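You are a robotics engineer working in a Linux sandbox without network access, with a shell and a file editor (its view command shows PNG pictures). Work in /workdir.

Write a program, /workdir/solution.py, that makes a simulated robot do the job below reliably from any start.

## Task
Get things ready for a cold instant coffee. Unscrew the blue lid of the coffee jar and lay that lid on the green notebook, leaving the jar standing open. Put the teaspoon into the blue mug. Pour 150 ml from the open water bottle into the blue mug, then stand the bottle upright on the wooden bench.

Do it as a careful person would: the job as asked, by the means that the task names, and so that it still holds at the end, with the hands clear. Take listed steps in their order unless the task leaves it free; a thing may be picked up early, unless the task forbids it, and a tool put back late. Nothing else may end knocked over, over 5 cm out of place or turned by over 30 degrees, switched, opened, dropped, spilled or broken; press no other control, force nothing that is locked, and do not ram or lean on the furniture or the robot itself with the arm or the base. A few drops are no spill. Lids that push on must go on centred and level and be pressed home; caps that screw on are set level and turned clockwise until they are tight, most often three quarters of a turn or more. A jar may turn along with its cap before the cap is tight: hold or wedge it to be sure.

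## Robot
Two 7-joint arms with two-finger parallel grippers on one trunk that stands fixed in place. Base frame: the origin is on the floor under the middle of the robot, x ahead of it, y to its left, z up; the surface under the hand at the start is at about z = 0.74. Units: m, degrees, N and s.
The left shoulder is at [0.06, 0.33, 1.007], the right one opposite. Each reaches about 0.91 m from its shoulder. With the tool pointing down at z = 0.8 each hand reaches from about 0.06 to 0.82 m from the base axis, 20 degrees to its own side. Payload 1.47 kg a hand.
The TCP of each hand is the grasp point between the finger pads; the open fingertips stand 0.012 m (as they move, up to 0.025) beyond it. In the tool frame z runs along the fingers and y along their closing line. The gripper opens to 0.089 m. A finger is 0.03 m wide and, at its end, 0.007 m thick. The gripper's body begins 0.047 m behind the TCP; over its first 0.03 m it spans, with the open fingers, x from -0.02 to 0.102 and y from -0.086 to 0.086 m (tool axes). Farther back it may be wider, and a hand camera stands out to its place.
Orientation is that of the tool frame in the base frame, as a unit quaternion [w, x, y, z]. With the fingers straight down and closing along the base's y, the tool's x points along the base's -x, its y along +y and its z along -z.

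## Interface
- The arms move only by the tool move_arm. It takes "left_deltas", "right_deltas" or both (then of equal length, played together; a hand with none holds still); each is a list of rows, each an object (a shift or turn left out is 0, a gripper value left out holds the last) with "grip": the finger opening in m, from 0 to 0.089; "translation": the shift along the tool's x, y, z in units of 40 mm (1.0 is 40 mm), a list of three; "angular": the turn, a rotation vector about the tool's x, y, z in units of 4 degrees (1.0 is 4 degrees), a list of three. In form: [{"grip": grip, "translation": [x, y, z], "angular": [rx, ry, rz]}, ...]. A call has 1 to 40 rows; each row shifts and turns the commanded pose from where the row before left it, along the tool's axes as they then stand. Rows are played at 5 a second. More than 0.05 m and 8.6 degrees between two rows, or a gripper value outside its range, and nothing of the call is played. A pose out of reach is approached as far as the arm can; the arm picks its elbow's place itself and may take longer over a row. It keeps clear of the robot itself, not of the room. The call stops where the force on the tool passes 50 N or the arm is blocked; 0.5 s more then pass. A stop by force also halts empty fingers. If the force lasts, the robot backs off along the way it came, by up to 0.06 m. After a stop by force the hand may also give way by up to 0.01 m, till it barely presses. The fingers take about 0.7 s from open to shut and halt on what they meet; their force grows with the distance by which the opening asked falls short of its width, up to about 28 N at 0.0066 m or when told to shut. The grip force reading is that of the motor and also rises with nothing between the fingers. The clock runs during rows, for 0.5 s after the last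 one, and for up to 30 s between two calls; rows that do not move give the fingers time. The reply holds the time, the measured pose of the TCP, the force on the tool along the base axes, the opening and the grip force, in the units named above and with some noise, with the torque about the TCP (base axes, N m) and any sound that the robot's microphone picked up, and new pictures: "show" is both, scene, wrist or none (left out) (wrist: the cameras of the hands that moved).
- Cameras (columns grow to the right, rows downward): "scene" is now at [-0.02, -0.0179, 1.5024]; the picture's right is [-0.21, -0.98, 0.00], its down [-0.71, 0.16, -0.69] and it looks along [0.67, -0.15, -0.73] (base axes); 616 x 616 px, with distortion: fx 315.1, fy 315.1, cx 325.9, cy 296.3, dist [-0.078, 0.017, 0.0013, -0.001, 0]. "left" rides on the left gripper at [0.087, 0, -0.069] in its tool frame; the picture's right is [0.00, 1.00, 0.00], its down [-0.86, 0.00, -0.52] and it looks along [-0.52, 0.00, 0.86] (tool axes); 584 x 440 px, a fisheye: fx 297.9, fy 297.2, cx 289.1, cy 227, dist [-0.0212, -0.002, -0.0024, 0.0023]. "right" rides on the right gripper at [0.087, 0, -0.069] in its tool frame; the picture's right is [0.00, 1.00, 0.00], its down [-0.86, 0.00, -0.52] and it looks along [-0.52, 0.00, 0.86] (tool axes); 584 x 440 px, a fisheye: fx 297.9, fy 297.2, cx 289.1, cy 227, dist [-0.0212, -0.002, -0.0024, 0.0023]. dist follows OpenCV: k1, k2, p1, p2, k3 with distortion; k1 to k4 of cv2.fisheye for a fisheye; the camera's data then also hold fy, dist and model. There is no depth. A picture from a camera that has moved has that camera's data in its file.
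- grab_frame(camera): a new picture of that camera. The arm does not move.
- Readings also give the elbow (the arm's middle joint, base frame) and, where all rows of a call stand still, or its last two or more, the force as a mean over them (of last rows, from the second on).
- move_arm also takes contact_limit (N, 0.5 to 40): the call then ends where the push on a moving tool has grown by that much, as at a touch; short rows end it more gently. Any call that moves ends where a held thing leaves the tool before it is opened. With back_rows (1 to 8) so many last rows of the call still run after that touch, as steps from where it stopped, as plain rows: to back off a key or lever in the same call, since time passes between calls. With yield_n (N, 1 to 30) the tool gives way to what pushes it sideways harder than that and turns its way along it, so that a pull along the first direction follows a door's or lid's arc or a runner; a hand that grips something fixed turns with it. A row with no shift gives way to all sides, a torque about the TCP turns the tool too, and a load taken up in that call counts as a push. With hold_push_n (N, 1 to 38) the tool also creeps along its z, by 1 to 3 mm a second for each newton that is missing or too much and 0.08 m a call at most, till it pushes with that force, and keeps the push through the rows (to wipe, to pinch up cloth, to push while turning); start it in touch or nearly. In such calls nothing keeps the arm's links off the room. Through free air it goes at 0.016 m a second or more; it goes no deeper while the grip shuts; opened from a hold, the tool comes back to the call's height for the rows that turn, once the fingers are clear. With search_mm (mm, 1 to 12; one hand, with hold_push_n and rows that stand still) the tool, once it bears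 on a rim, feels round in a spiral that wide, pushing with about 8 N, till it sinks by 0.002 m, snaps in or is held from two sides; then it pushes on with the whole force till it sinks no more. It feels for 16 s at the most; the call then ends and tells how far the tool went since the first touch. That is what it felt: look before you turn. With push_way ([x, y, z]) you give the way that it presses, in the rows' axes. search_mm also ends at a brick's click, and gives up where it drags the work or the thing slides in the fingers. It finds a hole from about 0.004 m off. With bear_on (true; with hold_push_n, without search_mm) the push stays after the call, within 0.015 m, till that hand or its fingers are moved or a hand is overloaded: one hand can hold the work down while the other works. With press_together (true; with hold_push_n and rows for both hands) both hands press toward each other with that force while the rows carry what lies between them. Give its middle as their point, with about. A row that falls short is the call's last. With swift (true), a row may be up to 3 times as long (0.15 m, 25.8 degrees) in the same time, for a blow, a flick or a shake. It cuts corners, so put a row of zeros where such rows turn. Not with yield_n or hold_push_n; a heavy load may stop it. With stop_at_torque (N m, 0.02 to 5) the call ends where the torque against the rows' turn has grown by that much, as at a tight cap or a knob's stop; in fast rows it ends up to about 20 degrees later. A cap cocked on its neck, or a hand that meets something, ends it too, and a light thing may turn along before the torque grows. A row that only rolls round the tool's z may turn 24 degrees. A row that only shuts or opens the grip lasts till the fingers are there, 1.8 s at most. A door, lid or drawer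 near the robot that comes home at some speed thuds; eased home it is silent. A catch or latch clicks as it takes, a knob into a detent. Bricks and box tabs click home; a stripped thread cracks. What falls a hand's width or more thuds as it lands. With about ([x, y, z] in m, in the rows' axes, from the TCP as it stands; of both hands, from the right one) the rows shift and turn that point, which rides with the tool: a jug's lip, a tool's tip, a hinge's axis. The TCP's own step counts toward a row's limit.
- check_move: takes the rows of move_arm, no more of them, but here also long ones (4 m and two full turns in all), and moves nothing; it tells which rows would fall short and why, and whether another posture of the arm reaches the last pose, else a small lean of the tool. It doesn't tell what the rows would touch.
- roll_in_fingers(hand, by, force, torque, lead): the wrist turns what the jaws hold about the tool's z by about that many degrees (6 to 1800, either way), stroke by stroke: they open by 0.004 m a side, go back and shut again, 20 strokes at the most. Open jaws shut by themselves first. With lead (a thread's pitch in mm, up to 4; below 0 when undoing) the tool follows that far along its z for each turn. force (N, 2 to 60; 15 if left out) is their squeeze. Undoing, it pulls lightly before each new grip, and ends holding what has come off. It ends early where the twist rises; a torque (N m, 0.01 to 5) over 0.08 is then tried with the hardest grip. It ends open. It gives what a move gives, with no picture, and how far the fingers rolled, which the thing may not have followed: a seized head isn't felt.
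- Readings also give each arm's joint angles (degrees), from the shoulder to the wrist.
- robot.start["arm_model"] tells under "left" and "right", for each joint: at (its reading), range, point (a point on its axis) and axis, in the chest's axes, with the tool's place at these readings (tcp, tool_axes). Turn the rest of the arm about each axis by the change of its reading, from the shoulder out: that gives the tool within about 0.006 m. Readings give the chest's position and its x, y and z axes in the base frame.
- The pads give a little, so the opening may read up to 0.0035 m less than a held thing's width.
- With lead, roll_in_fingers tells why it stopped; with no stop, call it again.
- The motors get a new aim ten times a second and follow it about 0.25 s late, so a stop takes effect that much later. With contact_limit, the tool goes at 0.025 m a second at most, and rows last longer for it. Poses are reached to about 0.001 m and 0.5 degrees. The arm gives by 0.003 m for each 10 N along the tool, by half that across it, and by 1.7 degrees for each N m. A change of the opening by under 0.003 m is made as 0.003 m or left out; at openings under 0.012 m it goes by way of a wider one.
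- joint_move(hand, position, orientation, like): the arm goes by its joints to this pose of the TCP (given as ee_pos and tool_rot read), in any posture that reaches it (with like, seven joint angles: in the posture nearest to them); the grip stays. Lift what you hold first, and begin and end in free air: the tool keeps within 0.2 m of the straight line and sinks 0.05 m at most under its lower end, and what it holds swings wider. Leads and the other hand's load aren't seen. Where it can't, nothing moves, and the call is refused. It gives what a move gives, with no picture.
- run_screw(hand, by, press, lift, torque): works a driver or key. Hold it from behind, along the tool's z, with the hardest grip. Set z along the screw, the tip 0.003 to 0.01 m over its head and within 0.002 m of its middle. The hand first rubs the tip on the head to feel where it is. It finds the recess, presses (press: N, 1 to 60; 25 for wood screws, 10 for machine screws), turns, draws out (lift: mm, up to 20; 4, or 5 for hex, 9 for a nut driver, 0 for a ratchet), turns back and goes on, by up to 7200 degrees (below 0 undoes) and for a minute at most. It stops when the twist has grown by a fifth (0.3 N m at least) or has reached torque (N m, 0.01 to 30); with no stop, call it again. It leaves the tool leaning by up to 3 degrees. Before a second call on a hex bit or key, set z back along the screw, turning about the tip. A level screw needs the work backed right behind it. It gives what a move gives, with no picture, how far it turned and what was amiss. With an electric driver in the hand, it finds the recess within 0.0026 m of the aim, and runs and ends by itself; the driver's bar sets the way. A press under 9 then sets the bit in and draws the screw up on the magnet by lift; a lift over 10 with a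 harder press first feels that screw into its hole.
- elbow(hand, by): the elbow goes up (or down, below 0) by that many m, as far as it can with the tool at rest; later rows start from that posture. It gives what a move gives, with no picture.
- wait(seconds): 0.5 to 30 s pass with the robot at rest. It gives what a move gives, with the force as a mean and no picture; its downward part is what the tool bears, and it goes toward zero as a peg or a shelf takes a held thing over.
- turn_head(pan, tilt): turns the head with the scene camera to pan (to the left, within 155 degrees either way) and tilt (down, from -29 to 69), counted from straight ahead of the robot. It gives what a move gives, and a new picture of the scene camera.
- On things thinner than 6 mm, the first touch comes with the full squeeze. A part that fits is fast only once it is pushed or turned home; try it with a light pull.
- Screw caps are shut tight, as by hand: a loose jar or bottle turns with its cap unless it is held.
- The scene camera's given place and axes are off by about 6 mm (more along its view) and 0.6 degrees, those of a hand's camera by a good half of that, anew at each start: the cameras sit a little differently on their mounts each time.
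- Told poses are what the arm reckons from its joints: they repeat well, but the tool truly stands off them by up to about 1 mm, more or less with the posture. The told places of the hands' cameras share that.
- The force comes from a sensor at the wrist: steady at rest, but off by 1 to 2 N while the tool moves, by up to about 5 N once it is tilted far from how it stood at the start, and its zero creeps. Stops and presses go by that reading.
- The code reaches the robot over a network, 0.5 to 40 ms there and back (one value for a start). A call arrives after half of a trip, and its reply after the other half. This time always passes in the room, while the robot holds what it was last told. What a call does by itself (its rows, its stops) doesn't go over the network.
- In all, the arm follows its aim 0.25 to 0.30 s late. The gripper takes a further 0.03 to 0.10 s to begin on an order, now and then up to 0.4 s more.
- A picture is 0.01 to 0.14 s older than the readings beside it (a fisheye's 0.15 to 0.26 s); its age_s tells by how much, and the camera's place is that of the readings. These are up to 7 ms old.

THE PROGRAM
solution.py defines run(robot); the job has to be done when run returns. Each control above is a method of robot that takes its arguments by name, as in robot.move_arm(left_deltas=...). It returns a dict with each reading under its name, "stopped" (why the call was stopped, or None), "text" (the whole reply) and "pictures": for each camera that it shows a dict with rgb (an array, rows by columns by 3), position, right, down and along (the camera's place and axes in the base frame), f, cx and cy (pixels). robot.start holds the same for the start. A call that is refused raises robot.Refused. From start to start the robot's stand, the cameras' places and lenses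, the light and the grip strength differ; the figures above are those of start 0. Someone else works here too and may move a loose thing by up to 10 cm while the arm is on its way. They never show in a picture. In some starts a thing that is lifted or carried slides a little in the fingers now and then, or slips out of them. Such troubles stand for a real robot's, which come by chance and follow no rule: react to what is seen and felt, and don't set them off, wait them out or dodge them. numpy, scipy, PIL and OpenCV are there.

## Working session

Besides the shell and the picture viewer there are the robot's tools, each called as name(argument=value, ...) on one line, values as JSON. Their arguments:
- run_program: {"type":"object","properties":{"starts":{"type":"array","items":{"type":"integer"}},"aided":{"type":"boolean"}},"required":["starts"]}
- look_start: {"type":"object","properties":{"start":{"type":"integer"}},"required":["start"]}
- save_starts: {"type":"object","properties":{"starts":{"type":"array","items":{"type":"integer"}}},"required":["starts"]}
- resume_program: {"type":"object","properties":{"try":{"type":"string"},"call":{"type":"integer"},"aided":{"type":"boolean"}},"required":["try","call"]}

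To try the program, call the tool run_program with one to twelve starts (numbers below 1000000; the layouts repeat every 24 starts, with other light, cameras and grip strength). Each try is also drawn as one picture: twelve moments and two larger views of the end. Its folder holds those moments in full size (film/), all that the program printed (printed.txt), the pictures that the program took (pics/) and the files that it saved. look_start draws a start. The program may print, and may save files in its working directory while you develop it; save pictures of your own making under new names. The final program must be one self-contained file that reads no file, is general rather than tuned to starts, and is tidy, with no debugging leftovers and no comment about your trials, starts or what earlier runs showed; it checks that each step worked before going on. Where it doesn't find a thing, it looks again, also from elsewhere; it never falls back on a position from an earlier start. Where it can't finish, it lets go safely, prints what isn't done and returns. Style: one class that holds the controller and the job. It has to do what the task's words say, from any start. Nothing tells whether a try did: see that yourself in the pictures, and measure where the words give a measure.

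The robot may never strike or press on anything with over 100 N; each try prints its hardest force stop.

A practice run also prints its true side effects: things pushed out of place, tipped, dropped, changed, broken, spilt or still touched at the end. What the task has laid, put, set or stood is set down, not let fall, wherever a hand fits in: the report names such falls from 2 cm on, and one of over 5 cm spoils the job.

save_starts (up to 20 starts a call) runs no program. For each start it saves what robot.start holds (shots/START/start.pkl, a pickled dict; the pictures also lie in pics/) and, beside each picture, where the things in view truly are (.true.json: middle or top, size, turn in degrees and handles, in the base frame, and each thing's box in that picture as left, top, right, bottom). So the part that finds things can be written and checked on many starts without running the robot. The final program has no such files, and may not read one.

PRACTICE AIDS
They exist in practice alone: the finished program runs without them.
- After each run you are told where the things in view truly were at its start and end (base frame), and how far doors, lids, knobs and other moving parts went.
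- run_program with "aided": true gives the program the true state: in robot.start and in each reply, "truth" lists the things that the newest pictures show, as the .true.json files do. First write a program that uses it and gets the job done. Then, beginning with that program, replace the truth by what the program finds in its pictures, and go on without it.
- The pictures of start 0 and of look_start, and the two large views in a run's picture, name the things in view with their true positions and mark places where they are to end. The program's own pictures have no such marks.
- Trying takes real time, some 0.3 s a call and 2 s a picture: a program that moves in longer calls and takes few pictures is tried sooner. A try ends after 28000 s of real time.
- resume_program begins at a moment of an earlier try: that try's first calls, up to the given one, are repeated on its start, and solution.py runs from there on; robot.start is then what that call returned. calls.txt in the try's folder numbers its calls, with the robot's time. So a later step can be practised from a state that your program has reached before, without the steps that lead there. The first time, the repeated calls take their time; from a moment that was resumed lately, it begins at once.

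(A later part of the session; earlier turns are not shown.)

```bash
cd /workdir; wc -l src/*.py; cat mk.sh; cat src/a_head.py src/b_find.py
```

```text
  201 src/a_head.py
  185 src/b_find.py
   79 src/c_water.py
  119 src/m_core.py
  204 src/n_plan.py
   75 src/p_jar.py
   64 src/q_spoon.py
  115 src/r_pour.py
   65 src/s_job.py
 1107 total
#!/bin/bash
# mk.sh X.py [run call]
cat src/*.py "$1" devtail.py > solution.py
if [ -n "$2" ]; then python3 - "$2" "$3" >> solution.py <<'P'
import sys,pickle,base64,glob
log,ex=pickle.load(open(glob.glob(f'/workdir/runs/{sys.argv[1]}*')[0]+'/log.pkl','rb'))
print('RESUME=%r'%base64.b64encode(pickle.dumps(log[int(sys.argv[2])]['mem'])))
P
fi
python3 -c "import solution"
"""Cold instant coffee: open the jar, put the spoon into the mug and pour 150 ml of water."""
import itertools
from functools import partial
from types import SimpleNamespace

import cv2
import numpy as np
from scipy.optimize import least_squares
from scipy.spatial import cKDTree
from scipy.spatial.transform import Rotation

HANDS = ("left", "right")
OTHER = {"left": "right", "right": "left"}
SIDE = {"left": 1, "right": -1}
BENCH = 0.74
OPEN = 0.089
TRIES = 8
ABOVE_ALL = 0.965
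USUAL_POSTURE = [25, -32, -9, 127, -5, 84, -162]
MIDDLE = np.array([0.5, 0.0, 0.0])
UP = np.array([0.0, 0.0, 1.0])
CAMERA = np.array([0.087, 0.0, -0.069])
WOOD = np.array([180.0, 124.0, 52.0])
# Layers of a picture: log of blue/red, log of green/red, log of brightness, strength of edges.
TINT, GREEN, LIGHT, EDGE = range(4)


# ---------------------------------------------------------------- geometry

def turn(axis, degrees):
    return Rotation.from_euler(axis, degrees, degrees=True).as_matrix()


def aim(azimuth, pitch):
    """Tool axes with the fingers toward azimuth, pitched down, the camera on top."""
    return turn("z", azimuth) @ turn("y", pitch) @ np.array([[0, 0, 1], [0, -1, 0], [1, 0, 0]])


def heading(azimuth):
    return turn("z", azimuth)[:, 0]


def bearing(way):
    return np.degrees(np.arctan2(way[1], way[0]))


def at(place, z):
    return np.array([place[0], place[1], z])


def shifted(pose, by):
    return pose[0] + by, pose[1]


def raised(pose, z):
    return at(pose[0], max(pose[0][2], z)), pose[1]


def backed(pose, by):
    return shifted(pose, -by * pose[1][:, 2])


def home(hand):
    return np.array([0.37, 0.26 * SIDE[hand], 1.08]), aim(180, 90)


def lookout(point, azimuth, depression, distance):
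    """Tool pose whose camera sees a point from that far, looking toward azimuth and down."""
    tool = aim(azimuth, depression - 25)
    return point - distance * aim(azimuth, depression)[:, 2] - tool @ CAMERA, tool


def ramp(value, low, high):
    return np.clip((value - low) / (high - low), 0, 1)


def grid(xs, ys):
    return np.stack(np.meshgrid(xs, ys, indexing="ij"), -1)


def lifted(xy, z):
    return np.concatenate([xy, np.broadcast_to(z, xy.shape[:-1])[..., None]], -1)


def between(poses, step, angle):
    """The poses of a path of straight legs, at most step and angle apart, without its first."""
    for (p0, r0), (p1, r1) in zip(poses, poses[1:]):
        swing = Rotation.from_matrix(r0.T @ r1).as_rotvec()
        count = int(max(np.linalg.norm(p1 - p0) / step, np.degrees(np.linalg.norm(swing)) / angle)) + 1
        for part in np.arange(1, count + 1) / count:
            yield p0 + part * (p1 - p0), r0 @ Rotation.from_rotvec(part * swing).as_matrix()


def rows_along(poses, step, angle):
    path = [poses[0], *between(poses, step, angle)]
    return [{"translation": (r0.T @ (p1 - p0) / 0.04).tolist(),
             "angular": (Rotation.from_matrix(r0.T @ r1).as_rotvec(degrees=True) / 4).tolist()}
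            for (p0, r0), (p1, r1) in zip(path, path[1:])]


def box(*spans):
    """Points on the faces of a box."""
    ticks = [np.linspace(low, high, int(abs(high - low) / 0.016) + 2) for low, high in spans]
    points = np.array(list(itertools.product(*ticks)))
    return points[np.isclose(points[:, :, None], np.array(spans)).any((1, 2))]


def fingertip(gap):
    """How far the fingertips stand beyond the TCP."""
    return 0.025 - 0.013 * (gap / OPEN) ** 3


def tube(radii, heights):
    """Points on rings about the z axis."""
    angles = np.radians(np.arange(0, 360, 20))
    return np.array([[r * np.cos(a), r * np.sin(a), z] for r, z in np.broadcast(radii, heights) for a in angles])


def hand_parts(gap):
    """Convex parts of a hand as points in its tool frame; its own camera sees the first seven."""
    tip, half = fingertip(gap), gap / 2
    jaw = [box((-0.015, 0.015), (half, half + 0.008), (tip - 0.045, tip)),
           box((-0.018, 0.018), (half, half + 0.016), (tip - 0.06, tip - 0.04)),
           box((-0.02, 0.02), (half, max(half + 0.042, 0.055)), (-0.08, tip - 0.062))]
    return jaw + [part * [1, -1, 1] for part in jaw] + [
        box((-0.03, 0.03), (-0.052, 0.052), (-0.075, -0.055)),
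        box((0.04, 0.105), (-0.016, 0.016), (-0.11, -0.058)),
        tube(0.053, np.linspace(-0.15, -0.075, 6)),
        tube(0.048, np.linspace(-0.3, -0.15, 9))]


# ---------------------------------------------------------------- pictures

def project(view, points):
    """Pixels of base-frame points in a fisheye picture."""
    local = (points - view.place) @ view.axes.T
    across = np.hypot(local[..., 0], local[..., 1]) + 1e-9
    angle = np.arctan2(across, local[..., 2])
    bent = angle * np.polyval([*view.lens[::-1], 1], np.minimum(angle, 1.5) ** 2)
    return (local[..., :2] * (bent / across)[..., None] * view.focal + view.centre).astype(np.float32)


def sample(view, points, image=None):
    """Layers of a picture at a 2-D array of points; NaN where they are not seen."""
    return cv2.remap(view.layers if image is None else image, project(view, points), None,
                     cv2.INTER_LINEAR, borderValue=(np.nan,) * 4)


def landmarks(view):
    """Features of the bench top: their places, descriptors and rays in the camera's axes."""
    corner = np.array([0.2, -0.5])
    points = lifted(corner + 0.001 * grid(np.arange(650), np.arange(1050)), BENCH + 0.005)
    light = sample(view, points)[..., LIGHT]
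    rays = points - view.place
    usable = np.isfinite(light) & (-rays[..., 2] > 0.55 * np.linalg.norm(rays, axis=-1))
    usable = cv2.erode(usable.astype(np.uint8), np.ones((15, 15)))
    image = np.clip(np.exp(0.6 * np.nan_to_num(light)) * 9, 0, 255).astype(np.uint8)
    keys, marks = cv2.SIFT_create(contrastThreshold=0.015).detectAndCompute(image, usable)
    small = [i for i, key in enumerate(keys) if key.size < 14]
    places = lifted(corner + 0.001 * np.array([keys[i].pt[::-1] for i in small]), BENCH + 0.005)
    rays = (places - view.place) @ view.axes.T
    return places, marks[small], rays / np.linalg.norm(rays, axis=1, keepdims=True)


def mount_errors(views):
    """Shift and turn of each hand's camera on its mount that make the rays of matched features meet."""
    found = [landmarks(view) for view in views]
    pairs = []
    for i, j in itertools.combinations(range(len(views)), 2):
        near = np.linalg.norm(found[i][0][:, None] - found[j][0], axis=-1) < 0.025
        for match in cv2.BFMatcher().knnMatch(found[i][1], found[j][1], 2, near.astype(np.uint8)):
            if len(match) == 2 and match[0].distance < min(0.7 * match[1].distance, 200):
                pairs.append((i, j, found[i][2][match[0].queryIdx], found[j][2][match[0].trainIdx]))
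    first, second, first_rays, second_rays = map(np.array, zip(*pairs))
    owner = [HANDS.index(view.hand) for view in views]
    told_places = np.array([view.place for view in views])
    told_axes = np.array([view.axes for view in views])
    spread = np.array([0.003] * 3 + [0.006] * 3)

    def misses(x):
        x = x.reshape(-1, 6) * spread
        error = x[owner] + 0.2 * x[2:]
        places = told_places + np.einsum("ni,nij->nj", error[:, :3], told_axes)
        axes = Rotation.from_rotvec(error[:, 3:]).as_matrix() @ told_axes
        normal = np.cross(np.einsum("ni,nij->nj", first_rays, axes[first]),
                          np.einsum("ni,nij->nj", second_rays, axes[second]))
        return 1000 * ((places[first] - places[second]) * normal).sum(1) / np.linalg.norm(normal, axis=1)

    x = np.zeros(6 * (2 + len(views)))
    for scale in (4, 2, 1, 0.6, 0.6):
        weight = 0.7 / np.hypot(1, misses(x) / scale)
        x = least_squares(lambda y: np.concatenate([weight * misses(y), y]), x, max_nfev=3).x
    return dict(zip(HANDS, x[:12].reshape(2, 6) * spread))


def white_balance(views):
    """Gains that give the lit bench its known colour in one camera's pictures."""
    points = lifted(grid(np.arange(0.23, 0.7, 0.01), np.arange(-0.35, 0.45, 0.01)), BENCH)
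    pixels = np.concatenate([sample(view, points, view.rgb).reshape(-1, 3) for view in views])
    pixels = pixels[pixels.max(1) < 250]
    return WOOD / np.median(pixels[pixels[:, 1] > np.median(pixels[:, 1])], 0)


# ---------------------------------------------------------------- what the things look like
# A cue function takes a view, an array of supposed places and the width of its probes. It gives,
# for each place, a row of marks up to 1 that tell how well the picture bears that place out.

LID_RADIUS, LID_HEIGHT, JAR_TOP = 0.033, 0.026, 0.906
MUG_RADIUS, MUG_TOP = 0.039, 0.835
BOTTLE_RADIUS, BOTTLE_TOP = 0.032, 0.953
NOTEBOOK_TOP = 0.753
SPOON_BOWL, SPOON_TIP = 0.066, 0.088
NEAR, FAR, SIDES = np.arange(-75, 76, 15), np.arange(105, 256, 15), np.array([[-90], [90]])


def around(view, places, radius, z, degrees):
    """Layers on circles about upright axes; 0 degrees faces the camera and 90 is on the outline."""
    radius, z, angle = (a.ravel() for a in np.broadcast_arrays(radius, z, np.radians(degrees)))
    offset = (view.place[:2] - places[:, :2]) @ [[1], [1j]]
    skew = np.minimum(radius / np.abs(offset), 0.9)
    spoke = (np.cos(angle) + skew + 1j * np.sqrt(1 - skew ** 2) * np.sin(angle)) / (1 + skew * np.cos(angle))
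    spoke = radius * spoke * offset / np.abs(offset)
    return sample(view, lifted(places[:, None, :2] + np.stack([spoke.real, spoke.imag], -1), z))


def step(view, places, radius, z, degrees, out, up):
    """Layers just within a circular edge, less those just beyond it."""
    return (around(view, places, radius - out, z - up, degrees)
            - around(view, places, radius + out, z + up, degrees))


def lid_cues(view, places, width, top=JAR_TOP):
    edges = [step(view, places, LID_RADIUS, top, FAR if view.place[2] > top else NEAR, width, width),
             step(view, places, LID_RADIUS, top - np.array([0.005, 0.012, 0.02]), SIDES, 1.4 * width, 0),
             step(view, places, LID_RADIUS, top - LID_HEIGHT, NEAR, width, -width)]
    fill = around(view, places, np.array([[0.008], [0.022]]), top - 0.008, np.arange(0, 360, 45))
    return [np.tanh(np.hstack(edges)[..., TINT] / 0.8), ramp(fill[..., TINT], -0.5, -0.1)]


def mug_cues(view, places, width):
    outline = [step(view, places, MUG_RADIUS + 0.0005, MUG_TOP, FAR, width, width),
               step(view, places, MUG_RADIUS + 0.0005, np.array([0.78, 0.795, 0.81, 0.825]), SIDES, 1.4 * width, 0)]
    rim = step(view, places, MUG_RADIUS - 0.003, MUG_TOP, NEAR, width, -width)
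    wall = around(view, places, MUG_RADIUS, np.array([[0.785], [0.81]]), NEAR[2:-2])
    mouth = around(view, places, 0.025, MUG_TOP, np.arange(0, 360, 45))
    return [np.tanh(np.hstack(outline)[..., TINT] / 0.35), np.tanh(-rim[..., TINT] / 0.5),
            ramp(wall[..., TINT], -1.0, -0.6), ramp(mouth[..., TINT], -0.1, -0.5)]


def bottle_cues(view, places, width):
    play = (-0.0025, 0, 0.0025)
    ring = np.min([around(view, places, 0.0155, 0.9385 + up, NEAR) for up in play], 0)
    beside = [around(view, places, 0.0155 + 3 * width, 0.9385, SIDES), around(view, places, 0.017, 0.927, NEAR[3:-3])]
    orange = np.hstack([ramp(ring[..., TINT], -1.3, -1.7), ramp(np.hstack(beside)[..., TINT], -1.7, -1.3)])
    hem = np.max([step(view, places, BOTTLE_RADIUS, 0.8005 + up, NEAR, width, -width) for up in play], 0)
    sides = step(view, places, BOTTLE_RADIUS, np.array([0.81, 0.82, 0.83, 0.84]), SIDES, 1.4 * width, 0)
    label = around(view, places, BOTTLE_RADIUS, np.array([[0.826], [0.84]]), NEAR[1:-1:2])
    return [2 * orange - 1, np.tanh(hem[..., GREEN] / 0.15),
            np.tanh(np.abs(sides[..., GREEN]) / 0.1 + np.abs(sides[..., LIGHT]) / 0.4),
            ramp(label[..., TINT], -1.35, -0.95) * ramp(label[..., TINT], -0.2, -0.45)]


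def flat(view, places, along, across, z):
    """Layers at points fixed to a flat thing, whose place has an azimuth as its third number."""
    along, across, z = (a.ravel() for a in np.broadcast_arrays(along, across, z))
    spoke = (along + 1j * across) * np.exp(1j * np.radians(places[:, 2:]))
    return sample(view, lifted(places[:, None, :2] + np.stack([spoke.real, spoke.imag], -1), z))


def notebook_cues(view, places, width):
    def green(along, across):
        layers = flat(view, places, along, across, NOTEBOOK_TOP)
        return ramp(layers[..., GREEN], -0.15, 0.1) * ramp(layers[..., TINT], -0.1, -0.35)

    angles = np.radians(np.arange(0, 360, 10))
    along, across = np.cos(angles), np.sin(angles)
    border = np.maximum(np.abs(along), np.abs(across))
    inner, outer = (green((0.105 + grown) * along / border, (0.074 + grown) * across / border)
                    for grown in (-0.002 - 2 * width, 0.002 + 2 * width))
    return [green(0.06 * along, 0.06 * across), inner - outer]


def spoon_cues(view, places, width):
    """A spoon's place is the point where its handle is pinched and the azimuth from there to its bowl."""
    def probe(along, across, z):
        return flat(view, places, SPOON_BOWL + along, across, z)

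    def outline(inner, outer, beside):
        return np.tanh(np.abs(inner - outer)[..., LIGHT] / 0.25) + 0.5 * inner[..., EDGE] - 1.5 * beside[..., EDGE]

    angles = np.radians(np.arange(-150, 151, 20))
    bowl = [probe((0.022 + grown) * np.cos(angles), (0.0148 + grown) * np.sin(angles), 0.751)
            for grown in (-width, width, 0.016)]
    along = np.linspace(-0.036, -0.114, 10)
    z = np.interp(along, [-0.118, -0.022], [0.743, 0.754])
    half = np.interp(along, [-0.118, -0.022], [0.0045, 0.003])
    handle = [probe(along, np.array([[-1], [1]]) * (half + grown), z) for grown in (-width, width, 0.016)]
    hollow = probe(0.017 * np.cos(angles), 0.011 * np.sin(angles), 0.75)
    steel = np.maximum(ramp(hollow[..., TINT], -1.2, -0.9), 0.6 * ramp((hollow - bowl[2])[..., TINT], 0, 0.2))
    steel -= ramp(hollow[..., GREEN], -0.15, 0.0) + ramp(bowl[2][..., TINT], -1.0, -0.8)
    greyer = np.tanh((handle[0] - handle[2])[..., TINT] / 0.15)
    return [outline(*bowl) / 1.5, steel, outline(*handle) / 1.5 + 0.35 * greyer]


def rate(cues, views, places, width):
    """Mark of each place: the weakest kind of cue counts most, and what is out of sight counts little."""
    kinds = [np.hstack(kind) for kind in zip(*(cues(view, places, width) for view in views))]
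    marks = [np.nansum(kind, 1) / np.maximum(np.isfinite(kind).sum(1), 0.5 * kind.shape[1]) for kind in kinds]
    return 0.65 * np.mean(marks, 0) + 0.35 * np.min(marks, 0)


def best_place(cues, views, places):
    """The best of the supposed places, refined, and its mark."""
    marks = rate(cues, views, places, 0.003)
    size = places.shape[1]
    offsets = np.array(list(itertools.product(range(-2, 3), repeat=size))) * [1, 1, 700][:size]
    for kept, spacing, width in ((16, 0.0017, 0.002), (4, 0.0008, 0.0013), (1, 0.0004, 0.0013)):
        places = (places[np.argsort(-marks)[:kept], None] + spacing * offsets).reshape(-1, size)
        marks = rate(cues, views, places, width)
    place = np.average(places, 0, np.exp((marks - marks.max()) / 0.01))
    return place, rate(cues, views, place[None], 0.002)[0]


def locate(cues, views, middle, reach):
    """Searches the square of that reach about a point for a thing; gives its place and mark."""
    ahead = {spoon_cues: SPOON_BOWL, notebook_cues: 0}.get(cues)
    if ahead:
        middle = middle[:2] + ahead * heading(middle[2])[:2]
    xs, ys = (np.arange(max(c - reach, low), min(c + reach, high), 0.005)
              for c, low, high in zip(middle, (0.21, -0.48), (0.78, 0.5)))
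    places = grid(xs, ys).reshape(-1, 2)
    if ahead is not None:
        # A flat thing is sought by its round part first, and only then in all directions.
        marks = rate(lambda *args: cues(*args)[:-1], views, lifted(places - [ahead, 0], 0.0), 0.003)
        spots = places[np.argsort(-marks)[:300]]
        places = np.vstack([lifted(spots - ahead * heading(azimuth)[:2], azimuth) for azimuth in range(-180, 180, 4)])
    return best_place(cues, views, places)


def handle_azimuth(views, mug):
    """Where the mug's handle points: its blue bow lies in a plane through the mug's axis."""
    azimuths = np.arange(-180, 180, 5)
    bow = np.array([[0.052, 0.818], [0.062, 0.815], [0.069, 0.807], [0.072, 0.795], [0.069, 0.783], [0.06, 0.773]])
    points = np.array([[at(mug, z) + r * heading(azimuth) for r, z in bow] for azimuth in azimuths])
    blue = np.hstack([ramp(sample(view, points)[..., TINT], -1.0, -0.3) for view in views])
    marks = blue - np.maximum(np.roll(blue, 4, 0), np.roll(blue, -4, 0))
    return azimuths[np.argmax(np.nansum(marks, 1) / (np.isfinite(marks).sum(1) + 3))]


def stem_azimuth(view, mug, about):
    """Where a spoon's handle leans over the mug's rim, and its mark: it shows as a thin streak."""
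    leans = np.array(list(itertools.product(about + np.arange(-36, 37, 1.5), (0.45, 0.55, 0.65), (-0.25, 0, 0.25))))
    rise = np.linspace(-0.016, 0.028, 16)
    spoke = (0.0355 + (leans[:, 1:2] + 1j * leans[:, 2:]) * rise) * np.exp(1j * np.radians(leans[:, :1]))
    points = lifted(mug + np.stack([spoke.real, spoke.imag], -1), MUG_TOP + rise)
    aside = np.cross(points - view.place, points[:, -1:] - points[:, :1])
    aside *= 0.005 / np.linalg.norm(aside, axis=-1, keepdims=True)
    left, middle, right = (sample(view, points + side * aside)[..., LIGHT] for side in (-1, 0, 1))
    darker = np.minimum(left, right) - middle
    marks = np.nan_to_num(ramp(darker, 0.05, 0.25)).mean(1)
    return leans[marks.argmax(), 0], marks.max()


def clutter(views):
    """Middles of the 1 cm cells of the bench where edges crowd in all pictures: low things lie there."""
    points = lifted(grid(np.arange(0.22, 0.78, 0.002), np.arange(-0.5, 0.6, 0.002)), BENCH + 0.015)
    crowding = []
    for view in views:
        light = np.log(np.exp(sample(view, points)[..., LIGHT]) + 25)
        edges = np.hypot(*np.gradient(light)) > 0.06
        crowding.append(np.where(np.isfinite(light), cv2.blur(1.0 * edges, (17, 17)), np.nan))
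    crowding = np.array(crowding)[:, 2::5, 2::5]
    crowded = (crowding > 0.3).sum(0) > 0.6 * np.isfinite(crowding).sum(0) + 0.5
    crowded = cv2.morphologyEx(crowded.astype(np.uint8), cv2.MORPH_OPEN, np.ones((3, 3)))
    return points[2::5, 2::5][crowded > 0][:, :2]


CUES = {"jar": lid_cues, "mug": mug_cues, "bottle": bottle_cues, "notebook": notebook_cues, "spoon": spoon_cues}
# Upright cylinders that enclose each thing: x and y from its place, radius and top.
SHAPES = {"jar": [(0, 0, 0.041, 0.885), (0, 0, 0.034, JAR_TOP)],
          "mug": [(0, 0, 0.04, MUG_TOP)],
          "bottle": [(0, 0, 0.033, 0.89), (0, 0, 0.024, 0.92), (0, 0, 0.016, BOTTLE_TOP)],
          "notebook": [(0, 0, 0.13, NOTEBOOK_TOP)],
          "spoon": [(0, 0, 0.03, 0.755)],
          "lid": [(0, 0, 0.034, NOTEBOOK_TOP + LID_HEIGHT)]}
```

```bash
cd /workdir; cat src/c_water.py src/m_core.py
```

```text
# ---------------------------------------------------------------- water
# Outer radius of the bottle by the height of the standing bottle.
BOTTLE_WALL = np.array([[0.74, 0.032], [0.872, 0.032], [0.88, 0.03], [0.89, 0.027], [0.9, 0.0235], [0.91, 0.02],
                        [0.92, 0.016], [0.93, 0.0128], [BOTTLE_TOP, 0.012]]).T
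BOTTLE_GRASP, HIGHEST_GRASP, BOTTLE_HOLD, BOTTLE_LIFT = 0.85, 0.866, aim(90, 4), 0.024
LIP = np.array([0.011, 0, BOTTLE_TOP])
MUG_FLOOR, MUG_ML_PER_M = 0.75, 3630
LEVELS = np.arange(0.754, 0.828, 0.0005)
WANTED_ML = 150
# The bottle pours until its water has sunk to the lip, so each further degree lets out a limited amount.
# Nothing runs out at the resting tilt, and even a full bottle gives less than is wanted at the first one.
RESTING_TILT, FIRST_TILT, LAST_TILT = 60, 79, 95
USUAL_ML_PER_DEGREE, MOST_ML_PER_DEGREE = 20, 28


def bottle_radius(z):
    return np.interp(z, *BOTTLE_WALL)


def bottle_parts(grasp):
    """Body, shoulder and neck of a bottle held at that height, as points in the tool frame."""
    z = np.arange(BENCH, BOTTLE_TOP + 0.001, 0.0106)
    return [(tube(bottle_radius(part), part) - grasp * UP) @ BOTTLE_HOLD for part in (z[:14], z[13:19], z[18:])]


def bottle_grasp(view, pose):
    """At what height a hand holds the bottle, going by the orange ring on its neck, or None."""
    grasps = BOTTLE_GRASP + np.arange(-0.008, 0.04, 0.0005)
    ring = 0.0155 * np.array([heading(azimuth) for azimuth in range(-150, -29, 10)]) - grasps[:, None, None] * UP
    below, on, above = (sample(view, pose[0] + (ring + z * UP) @ BOTTLE_HOLD @ pose[1].T)[..., TINT]
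                        for z in (0.9335, 0.9385, 0.9435))
    marks = np.nan_to_num(np.tanh((np.minimum(below, above) - on) / 0.4)).mean(1)
    return np.average(grasps, weights=ramp(marks / marks.max(), 0.7, 1)) if marks.max() > 0.35 else None


def tipped(mug, azimuth, tilt, grasp):
    """Tool pose that tips the bottle toward azimuth, as low as it can be beside or over the mug."""
    back = 0.008 + 0.08 * ramp(tilt, 66, 20)
    axes = turn("z", azimuth) @ turn("y", tilt)
    z = np.arange(BENCH, BOTTLE_TOP, 0.002)
    ahead, _, up = turn("y", tilt) @ (np.stack([bottle_radius(z), 0 * z, z], 1) - LIP).T
    floor = np.interp(back - ahead, [0.047, 0.062], [MUG_TOP + 0.011, BENCH + BOTTLE_LIFT])
    lip = at(mug, max((floor - up).max(), MUG_TOP + 0.021)) - back * heading(azimuth)
    return lip + axes @ (grasp * UP - LIP), axes @ BOTTLE_HOLD



def rim_cues(view, places, width):
    near = step(view, places, 0.0383, MUG_TOP, np.arange(-72, 73, 6), 0.6 * width, 0)
    far = step(view, places, MUG_RADIUS, MUG_TOP, np.arange(96, 265, 6), 0.6 * width, 0)
    return [np.tanh((near[..., LIGHT] - near[..., TINT]) / 0.6), np.tanh(np.hypot(far[..., LIGHT], far[..., TINT]) / 0.4)]


def inner_wall(view, mug):
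    """Colours on the far inner wall of the mug, one row for each of LEVELS; NaN where it is hidden."""
    mug = locate(rim_cues, [view], mug, 0.005)[0]
    spokes = np.array([heading(bearing(mug - view.place[:2]) + angle)[:2] for angle in range(-60, 61, 2)])
    radius = np.interp(LEVELS, [MUG_FLOOR, MUG_TOP], [0.0335, 0.035])
    points = lifted(mug + radius[:, None, None] * spokes, LEVELS[:, None])
    in_mouth = points + ((MUG_TOP - LEVELS) / (view.place[2] - LEVELS))[:, None, None] * (view.place - points)
    colours = sample(view, points, view.rgb)
    colours[np.linalg.norm(in_mouth[..., :2] - mug, axis=-1) > 0.034] = np.nan
    return colours


def water_line(before, after, low, high):
    """Height between low and high below which new water has changed the look of the wall, or None."""
    dry = LEVELS > 0.81
    change = after * np.nanmedian(before[dry] / (after[dry] + 1e-3)) - before
    unseen = 0 * change[..., 0]
    change = np.linalg.norm(cv2.blur(np.nan_to_num(change), (5, 5)), axis=-1) + unseen
    fall = np.tanh((np.roll(change, 3, 0) - np.roll(change, -3, 0)) / 15)
    marks = np.nansum(fall, 1) / np.maximum(np.isfinite(fall).sum(1), 20)
    marks *= (LEVELS > max(low, LEVELS[5])) & (LEVELS < high)
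    if marks.max() < 0.27:
        return None
    peak = np.abs(LEVELS - LEVELS[marks.argmax()]) < 0.004
    return np.average(LEVELS, weights=peak * ramp(marks / marks.max(), 0.6, 1))

class ColdCoffee:
    def __init__(self, robot):
        self.robot = robot
        self.state = robot.start
        self.mount = {hand: np.zeros(6) for hand in HANDS}
        self.gains = {hand: np.ones(3) for hand in HANDS}
        self.load = {}
        self.places = {}
        self.bottle_home = None
        self.clutter = np.empty((0, 2))
        self.lid_top = JAR_TOP
        self.lid_laid = False
        self.mug_handle = None
        self.spoon_lean = None
        self.pour_azimuth = None
        self.tilt = 0
        self.steepest = None
        self.poured = 0

    # ------------------------------------------------------------ readings

    def pose(self, hand, state=None):
        state = state or self.state
        w, x, y, z = state[hand + "_tool_rot"]
        return np.array(state[hand + "_ee_pos"], float), Rotation.from_quat([x, y, z, w]).as_matrix()

    def gap(self, hand):
        return self.state[hand + "_finger_gap"]

    def load_parts(self, hand):
        return self.load[hand].parts if hand in self.load else []

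    def view(self, hand, state, blanked=HANDS):
        """A hand camera's picture with its corrected pose; the hands and their loads are blanked out."""
        picture = state["pictures"][hand]
        axes = Rotation.from_matrix([picture[name] for name in ("right", "down", "along")]).as_matrix()
        view = SimpleNamespace(
            hand=hand, lens=picture["dist"][:4],
            place=picture["position"] + self.mount[hand][:3] @ axes,
            axes=Rotation.from_rotvec(self.mount[hand][3:]).as_matrix() @ axes,
            focal=np.array([picture["f"], picture["fy"]]), centre=np.array([picture["cx"], picture["cy"]]),
            rgb=(picture["rgb"] * self.gains[hand]).astype(np.float32))
        height, width = view.rgb.shape[:2]
        hidden = np.ones((height, width), np.uint8)
        cv2.circle(hidden, (width // 2, height // 2), int(1.03 * picture["f"]), 0, -1)
        for owner in blanked:
            place, tool = self.pose(owner, state)
            parts = hand_parts(state[owner + "_finger_gap"])
            for part in (parts[:7] if owner == hand else parts) + self.load_parts(owner):
                points = part @ tool.T + place
                points = points[(points - view.place) @ view.axes[2] > 0.005]
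                if len(points):
                    cv2.fillConvexPoly(hidden, cv2.convexHull(project(view, points).astype(np.int32)), 1)
        view.rgb[cv2.dilate(hidden, np.ones((7, 7))) > 0] = np.nan
        red, green, blue = cv2.split(np.log(cv2.GaussianBlur(view.rgb, (5, 5), 0.8) + 3))
        light = (red + 2 * green + blue) / 4
        edge = np.hypot(cv2.Sobel(light, -1, 1, 0), cv2.Sobel(light, -1, 0, 1)) / 8
        edge = cv2.GaussianBlur(ramp(edge, 0.02, 0.08), (3, 3), 0)
        view.layers = cv2.merge([blue - red, green - red, light, edge])
        return view

    # ------------------------------------------------------------ plain moves

    def play(self, rows, **options):
        """Plays lists of rows, one for each hand named; tells whether the arm was stopped."""
        count = max(map(len, rows.values()))
        for first in range(0, count, 40):
            deltas = {hand + "_deltas": (own + [{}] * (count - len(own)))[first:first + 40]
                      for hand, own in rows.items()}
            self.state = self.robot.move_arm(**deltas, **options)
            stopped = self.state["stopped"] or ""
            for hand, load in self.load.items():
                if self.gap(hand) < load.gap - 0.005 or "left the tool" in stopped and hand in rows:
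                    self.lose(hand)
            if stopped:
                return True
        return False

    def take(self, hand, name, parts):
        """Notes that a hand now holds a thing, whose convex parts are given in the tool frame."""
        self.load[hand] = SimpleNamespace(name=name, parts=parts, gap=self.gap(hand), rest=self.pose(hand),
                                          place=self.places.pop(name))

    def lose(self, hand):
        """Takes the hand away from where a thing has slipped out of it."""
        load = self.load.pop(hand)
        self.places[load.name] = np.concatenate([self.pose(hand)[0][:2], load.place[2:]])
        self.grip(hand, min(load.gap + 0.026, OPEN))
        self.move(hand, backed(self.pose(hand), 0.1), contact_limit=8)
        raise RuntimeError(f"the {load.name} has slipped out of the fingers", load.name)

    def move(self, hand, *poses, step=0.03, angle=6, **options):
        return self.play({hand: rows_along([self.pose(hand), *poses], step, angle)}, **options)

    def grip(self, hand, gap):
        self.play({hand: [{"grip": gap}]})
        return self.gap(hand)

    def snapshot(self, *hands):
        self.play({hand: [{}, {}] for hand in hands}, show="wrist")
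        return self.state

    def look(self, *hands):
        state = self.snapshot(*hands)
        return [self.view(hand, state) for hand in hands]

    def calibrate(self):
        """Looks over the bench with both hands and works out each camera's mount error and colour cast."""
        shots = [self.state]
        for y, z, azimuth, pitch in ((0.2, 1.03, 150, 75), (0.22, 1.02, 55, 58), (0.23, 1.01, 90, 35)):
            self.play({hand: rows_along([self.pose(hand), (np.array([0.43, side * y, z]),
                                                           aim(-side * azimuth, pitch))], 0.03, 6)
                       for hand, side in SIDE.items()})
            shots.append(self.snapshot(*HANDS))
        views = [self.view(hand, shot) for shot in shots for hand in HANDS]
        self.gains = {hand: white_balance([view for view in views if view.hand == hand]) for hand in HANDS}
        self.mount = mount_errors(views)
        return [self.view(hand, shot) for shot in shots for hand in HANDS]
```

```bash
cd /workdir; cat src/n_plan.py src/p_jar.py
```

```text
    # ------------------------------------------------------------ planned moves

    def shape(self, name):
        """Upright cylinders that enclose a thing; the mug has its handle and perhaps the spoon's."""
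        parts = []
        if name == "mug":
            parts += [(self.mug_handle, out, 0.009, 0.826) for out in (0.048, 0.058, 0.069)]
            if self.spoon_lean is not None:
                parts += [(self.mug_handle + self.spoon_lean, out, 0.012, 0.875) for out in (0.04, 0.055)]
        return SHAPES[name] + [(*(out * heading(azimuth)[:2]), radius, top) for azimuth, out, radius, top in parts]

    def outline(self, hand, poses, loaded=True):
        parts = np.vstack(hand_parts(self.gap(hand)) + self.load_parts(hand) * loaded)
        return np.vstack([parts @ tool.T + place for place, tool in poses])

    def clearance(self, hand, path, without=()):
        """Least distance of a hand and its load on a path from the bench, the things and the other hand."""
        points = self.outline(hand, [path[0], *between(path, 0.015, 6)], "load" not in without)
        other = cKDTree(self.outline(OTHER[hand], [self.pose(OTHER[hand])]))
        gaps = [other.query(points, distance_upper_bound=0.05)[0].min() - 0.01]
        points = points[points[:, 2] < 1.0]
        if "bench" not in without:
            gaps.append(points[:, 2].min(initial=1) - BENCH)
        beside = cKDTree(self.clutter).query(points[:, :2], distance_upper_bound=0.05)[0] - 0.005
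        gaps.append(max(np.maximum(beside, points[:, 2] - 0.776).min(initial=1), 0.001))
        for name in self.places.keys() - without:
            for x, y, radius, top in self.shape(name):
                beside = np.linalg.norm(points[:, :2] - self.places[name][:2] - [x, y], axis=1) - radius
                gaps.append(np.maximum(beside, points[:, 2] - top).min(initial=1))
        return min(gaps)

    def roomiest(self, hand, paths, enough, without=()):
        """The paths that touch nothing: those with enough room in their order, then the tighter ones."""
        tight = []
        for path in paths:
            room = self.clearance(hand, path, without)
            if room >= enough:
                yield path
            elif room > 0:
                tight.append((round(room, 3), path))
        yield from (path for _, path in sorted(tight, key=lambda pair: -pair[0]))

    def reaches(self, hand, path):
        rows = rows_along([self.pose(hand), *path], 0.2, 30)
        return "fall short" not in self.robot.check_move(**{hand + "_deltas": rows[:40]})["text"]

    def routes(self, hand, goal):
        """Ways to a pose: straight, over the top or by way of home; a load rather goes round a thing than over it."""
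        here = self.pose(hand)
        yield [here, goal]
        if hand in self.load:
            middle = (here[0] + goal[0])[:2] / 2
            hub = min((self.places[name] for name in ("jar", "mug")), key=lambda place: np.linalg.norm(place - middle))
            first, last, z = bearing(here[0][:2] - hub), bearing(goal[0][:2] - hub), max(here[0][2], goal[0][2])
            for radius, turns in itertools.product((0.1, 0.14, 0.17), (-360, 360)):
                arc = np.linspace(first, first + (last - first) % turns, 7)[1:-1]
                yield [here, raised(here, z), *((at(hub, z) + radius * heading(a), goal[1]) for a in arc), goal]
        for z in (1.02, 1.1):
            yield [here, raised(here, z), raised(goal, z), goal]
        if hand not in self.load:
            yield [here, raised(here, 1.05), home(hand), raised(goal, 1.05), goal]

    def travel(self, hand, route):
        """Follows a route: briskly above the things, slowly and feeling for contact among them."""
        poses = list(between([self.pose(hand), *route], 0.03, 6))
        for low, leg in itertools.groupby(poses, lambda pose: self.outline(hand, [pose])[:, 2].min() < ABOVE_ALL):
            if self.move(hand, *leg, step=0.031, angle=6.5, **({"contact_limit": 12} if low else {})):
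                self.move(hand, shifted(self.pose(hand), 0.02 * UP), contact_limit=12)
                raise RuntimeError(f"the {hand} arm has met something")

    def make_room(self, hand):
        """Edges a hand away from what it stands too close to."""
        here = self.pose(hand)
        ways = [-here[1][:, 2], UP, *map(heading, range(0, 360, 45))]
        way = max(ways, key=lambda way: sum(self.clearance(hand, [shifted(here, by * way)]) for by in (0.01, 0.025, 0.05)))
        self.move(hand, shifted(here, 0.05 * way), contact_limit=8)

    def enter(self, hand, paths, without=()):
        """Takes a hand to the start of the best of these paths that the arm can follow; gives that path."""
        if self.clearance(hand, [self.pose(hand)]) <= 0:
            self.make_room(hand)
        for remedy in (None, self.raise_elbow, self.unwind):
            if remedy:
                remedy(hand)
            for path in self.roomiest(hand, paths, 0.009, without):
                enough = min(0.022, *(self.clearance(hand, [pose]) for pose in (self.pose(hand), path[0]))) - 0.002
                for route in itertools.islice(self.roomiest(hand, self.routes(hand, path[0]), max(enough, 0.001)), 4):
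                    if self.reaches(hand, route[1:] + path[1:]):
                        self.travel(hand, route[1:])
                        return path
        raise RuntimeError(f"the {hand} hand has no clear way")

    def raise_elbow(self, hand):
        self.state = self.robot.elbow(hand=hand, by=0.3)

    def unwind(self, hand):
        """Takes an empty hand up and then home by the joints, into the arm's usual posture."""
        if hand in self.load:
            return
        here, (place, tool) = self.pose(hand), home(hand)
        lifts = [[here, raised(shifted(here, by * heading(azimuth)), place[2] - 0.02)]
                 for by, azimuth in ((0, 0), (0.08, 0), (0.08, 90 * SIDE[hand]), (0.08, 180))]
        for lift in self.roomiest(hand, lifts, 0.009):
            if self.reaches(hand, lift[1:]):
                self.travel(hand, lift[1:])
                self.state = self.robot.joint_move(hand=hand, position=place.tolist(), like=USUAL_POSTURE,
                                                   orientation=np.roll(Rotation.from_matrix(tool).as_quat(), 1).tolist())
                return

    def park(self, hand):
        self.enter(hand, [[home(hand)]])
        self.raise_elbow(hand)
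        if np.abs(np.subtract(self.state[hand + "_joint angles"], USUAL_POSTURE)).max() > 90:
            self.unwind(hand)

    def lower(self, hand, by, force):
        """Lowers a hand gently until it or its load touches; tells whether it did."""
        return self.move(hand, shifted(self.pose(hand), -by * UP), step=0.0015, contact_limit=force)

    def release(self, hand, by):
        """Opens the fingers a little and draws them back."""
        self.grip(hand, min(self.load.pop(hand).gap + by, OPEN))
        self.move(hand, backed(self.pose(hand), 0.1), contact_limit=8)

    # ------------------------------------------------------------ finding and approaching

    def watch(self, hand, place, swing=0):
        """Takes a hand to where its camera has a good view of a place."""
        self.enter(hand, [[lookout(at(place, 0.82), SIDE[hand] * (swing + change - 90), 55, distance)]
                          for distance in (0.35, 0.42) for change in (0, -20, 20, -40, 40)])

    def cues(self, name):
        return partial(lid_cues, top=self.lid_top) if name == "lid" else CUES[name]

    def recognise(self, name, views, middle, reach):
        """Notes where the pictures show a thing; tells whether they show it clearly."""
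        if name == "lid":
            self.lid_top = max((BENCH + LID_HEIGHT, NOTEBOOK_TOP + LID_HEIGHT, JAR_TOP + 0.004),
                               key=lambda top: locate(partial(lid_cues, top=top), views, middle, reach)[1])
        for hands in (HANDS, ["left"], ["right"]):
            chosen = [view for view in views if view.hand in hands]
            place, mark = locate(self.cues(name), chosen, middle, reach) if chosen else (None, 0)
            if mark > (0.52 if len(chosen) == len(views) else 0.56):
                self.places[name] = place
                if name == "mug":
                    self.mug_handle = handle_azimuth(chosen, place)
                return True
        return False

    def find(self, name):
        """Looks for a thing with the free hands, about where it was and then from other sides and farther afield."""
        place = self.places.get(name, MIDDLE)
        hands = [hand for hand in HANDS if hand not in self.load]
        for swings, reach in (((-25, 25), 0.15), ((-55, 0, 45), 0.25), ((-70, -10, 55), 0.7)):
            views = []
            for swing in swings:
                for hand in hands:
                    self.watch(hand, place, swing)
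                views += self.look(*hands)
            for hand in hands:
                self.park(hand)
            reach = reach if name in self.places else 0.7
            if self.recognise(name, views, place, reach):
                return
            if name == "spoon" and self.check_spoon(locate(spoon_cues, views, place, reach)[0]):
                return
        raise RuntimeError(f"the {name} is not to be seen")

    def check_spoon(self, place):
        """Takes a close look at what may be the spoon; in a shadow it is faint from afar."""
        hand = "left" if place[1] > -0.05 else "right"
        self.enter(hand, [[lookout(at(place, BENCH), SIDE[hand] * azimuth, 72, distance)]
                          for distance in (0.25, 0.32) for azimuth in (-90, -120, -60, -150)])
        return self.recognise("spoon", self.look(hand), place, 0.1)

    def stays(self, name, views):
        """Whether the pictures still show a thing where it is thought to be."""
        place = self.places[name]
        mark = best_place(self.cues(name), views, place[None])[1]
        found, best = locate(self.cues(name), views, place, 0.045)
        play = 0.015 if name in ("notebook", "spoon") else 0.009
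        return mark > max(best - 0.08, 0.42) or best > 0.42 and np.linalg.norm((found - place)[:2]) < play

    def confirm(self, name, *hands):
        if not self.stays(name, self.look(*hands)):
            raise RuntimeError(f"the {name} is not where it was", name)

    def approach(self, hand, name, path, step, watchers):
        """Follows a path toward a thing in short steps, looking after each; backs off if it has moved."""
        done = []
        for pose in [path[0], *between(path, step, 30)]:
            if done and self.move(hand, pose, contact_limit=8) or not self.stays(name, self.look(*watchers)):
                self.move(hand, *done[::-1], path[0], contact_limit=8)
                raise RuntimeError(f"the {name} is not where it was", name)
            done.append(pose)

    def grasp(self, hand, name, width, clear):
        """Shuts the fingers on a thing of that width; else opens them and goes back to the clear pose."""
        gap = self.gap(hand)
        if abs(self.grip(hand, 0) - width) > 0.005:
            self.grip(hand, gap)
            self.move(hand, clear, contact_limit=8)
            raise RuntimeError(f"the {name} is not in the fingers", name)

    # ------------------------------------------------------------ the jar

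    def take_lid(self):
        self.take("right", "lid", [tube(LID_RADIUS + 0.002, np.array([-0.004, 0.01, 0.026]))])

    def unscrew_lid(self):
        """Holds the jar by its waist with the left hand and turns the lid off with the right one."""
        jar = self.places["jar"]
        self.places.pop("lid", None)
        self.enter("right", [[(at(jar, 1.06), aim(azimuth, 90))] for azimuth in (170, -170, 150)])
        self.play({"left": [{"grip": OPEN}], "right": [{"grip": 0.08}]})
        holds = [backed((at(jar, 0.812), aim(azimuth, 2)), 0.006) for azimuth in (-100, -110, -95, -120, -130, -140)]
        path = self.enter("left", [[backed(hold, 0.11), hold] for hold in holds], {"jar"})
        self.approach("left", "jar", path, 0.028, HANDS)
        self.grasp("left", "jar", 0.077, path[0])
        try:
            jar = self.places["jar"] = self.places["lid"] = locate(lid_cues, self.look(*HANDS), jar, 0.01)[0]
            tool = aim(bearing(path[0][1][:, 2]) - 90, 90)
            self.move("right", (at(jar, 0.96), tool), step=0.01)
            self.move("right", (at(jar, JAR_TOP - 0.003), tool), contact_limit=6)
            self.grasp("right", "lid", 2 * LID_RADIUS, (at(jar, 1.0), tool))
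            for _ in range(3):
                self.state = self.robot.roll_in_fingers(hand="right", by=-900, force=30, lead=-3, torque=2.0)
                if "come off" in self.state["text"]:
                    break
            else:
                self.grip("right", 0.08)
                self.move("right", (at(jar, 1.0), tool), contact_limit=8)
                raise RuntimeError("the lid does not come off", "lid")
            self.grasp("right", "lid", 2 * LID_RADIUS, (at(jar, 1.0), tool))
            self.take_lid()
            if self.move("right", raised(self.pose("right"), 0.96), contact_limit=8):
                self.release("right", 0.015)
                raise RuntimeError("the lid still hangs on its thread", "jar")
        finally:
            self.grip("left", OPEN)
            self.move("left", path[0], contact_limit=8)
        self.park("left")

    def pick_lid(self):
        """Takes a lid that lies loose from above."""
        lid = self.places["lid"]
        self.grip("right", OPEN)
        path = self.enter("right", [[(at(lid, self.lid_top + up), aim(azimuth, 90)) for up in (0.12, 0.002)]
                                    for azimuth in (180, 150, -150, 120, -120, 90)], {"lid", "notebook", "bench"})
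        self.approach("right", "lid", path, 0.04, ["right"])
        self.grasp("right", "lid", 2 * LID_RADIUS, path[0])
        self.take_lid()
        self.move("right", path[0], contact_limit=8)

    def lay_lid(self):
        """Takes the lid, off the jar or from where it lies, and lays it on the middle of the notebook."""
        self.lid_laid = False
        if "right" not in self.load:
            if self.lid_top >= JAR_TOP:
                self.unscrew_lid()
            else:
                self.pick_lid()
        notebook = self.places["notebook"]
        path = self.enter("right", [[(at(notebook, z), aim(azimuth, 90)) for z in (0.95, 0.815)]
                                    for azimuth in (180, 150, -150, 120, 90)])
        self.approach("right", "notebook", path, 0.04, ["right"])
        self.lower("right", 0.055, 4)
        self.places["lid"], self.lid_top, self.lid_laid = notebook[:2], NOTEBOOK_TOP + LID_HEIGHT, True
        self.release("right", 0.017)

    def open_jar(self):
        """Sees to it that the jar's lid lies well within the notebook's cover."""
        if not self.lid_laid or np.linalg.norm(self.places["lid"] - self.places["notebook"][:2]) > 0.038:
            self.lay_lid()
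        self.watch("right", self.places["notebook"])
        views = self.look("right")
        if not (self.stays("lid", views) and self.stays("notebook", views)):
            raise RuntimeError("the lid or the notebook is not where it was", "lid", "notebook")
```

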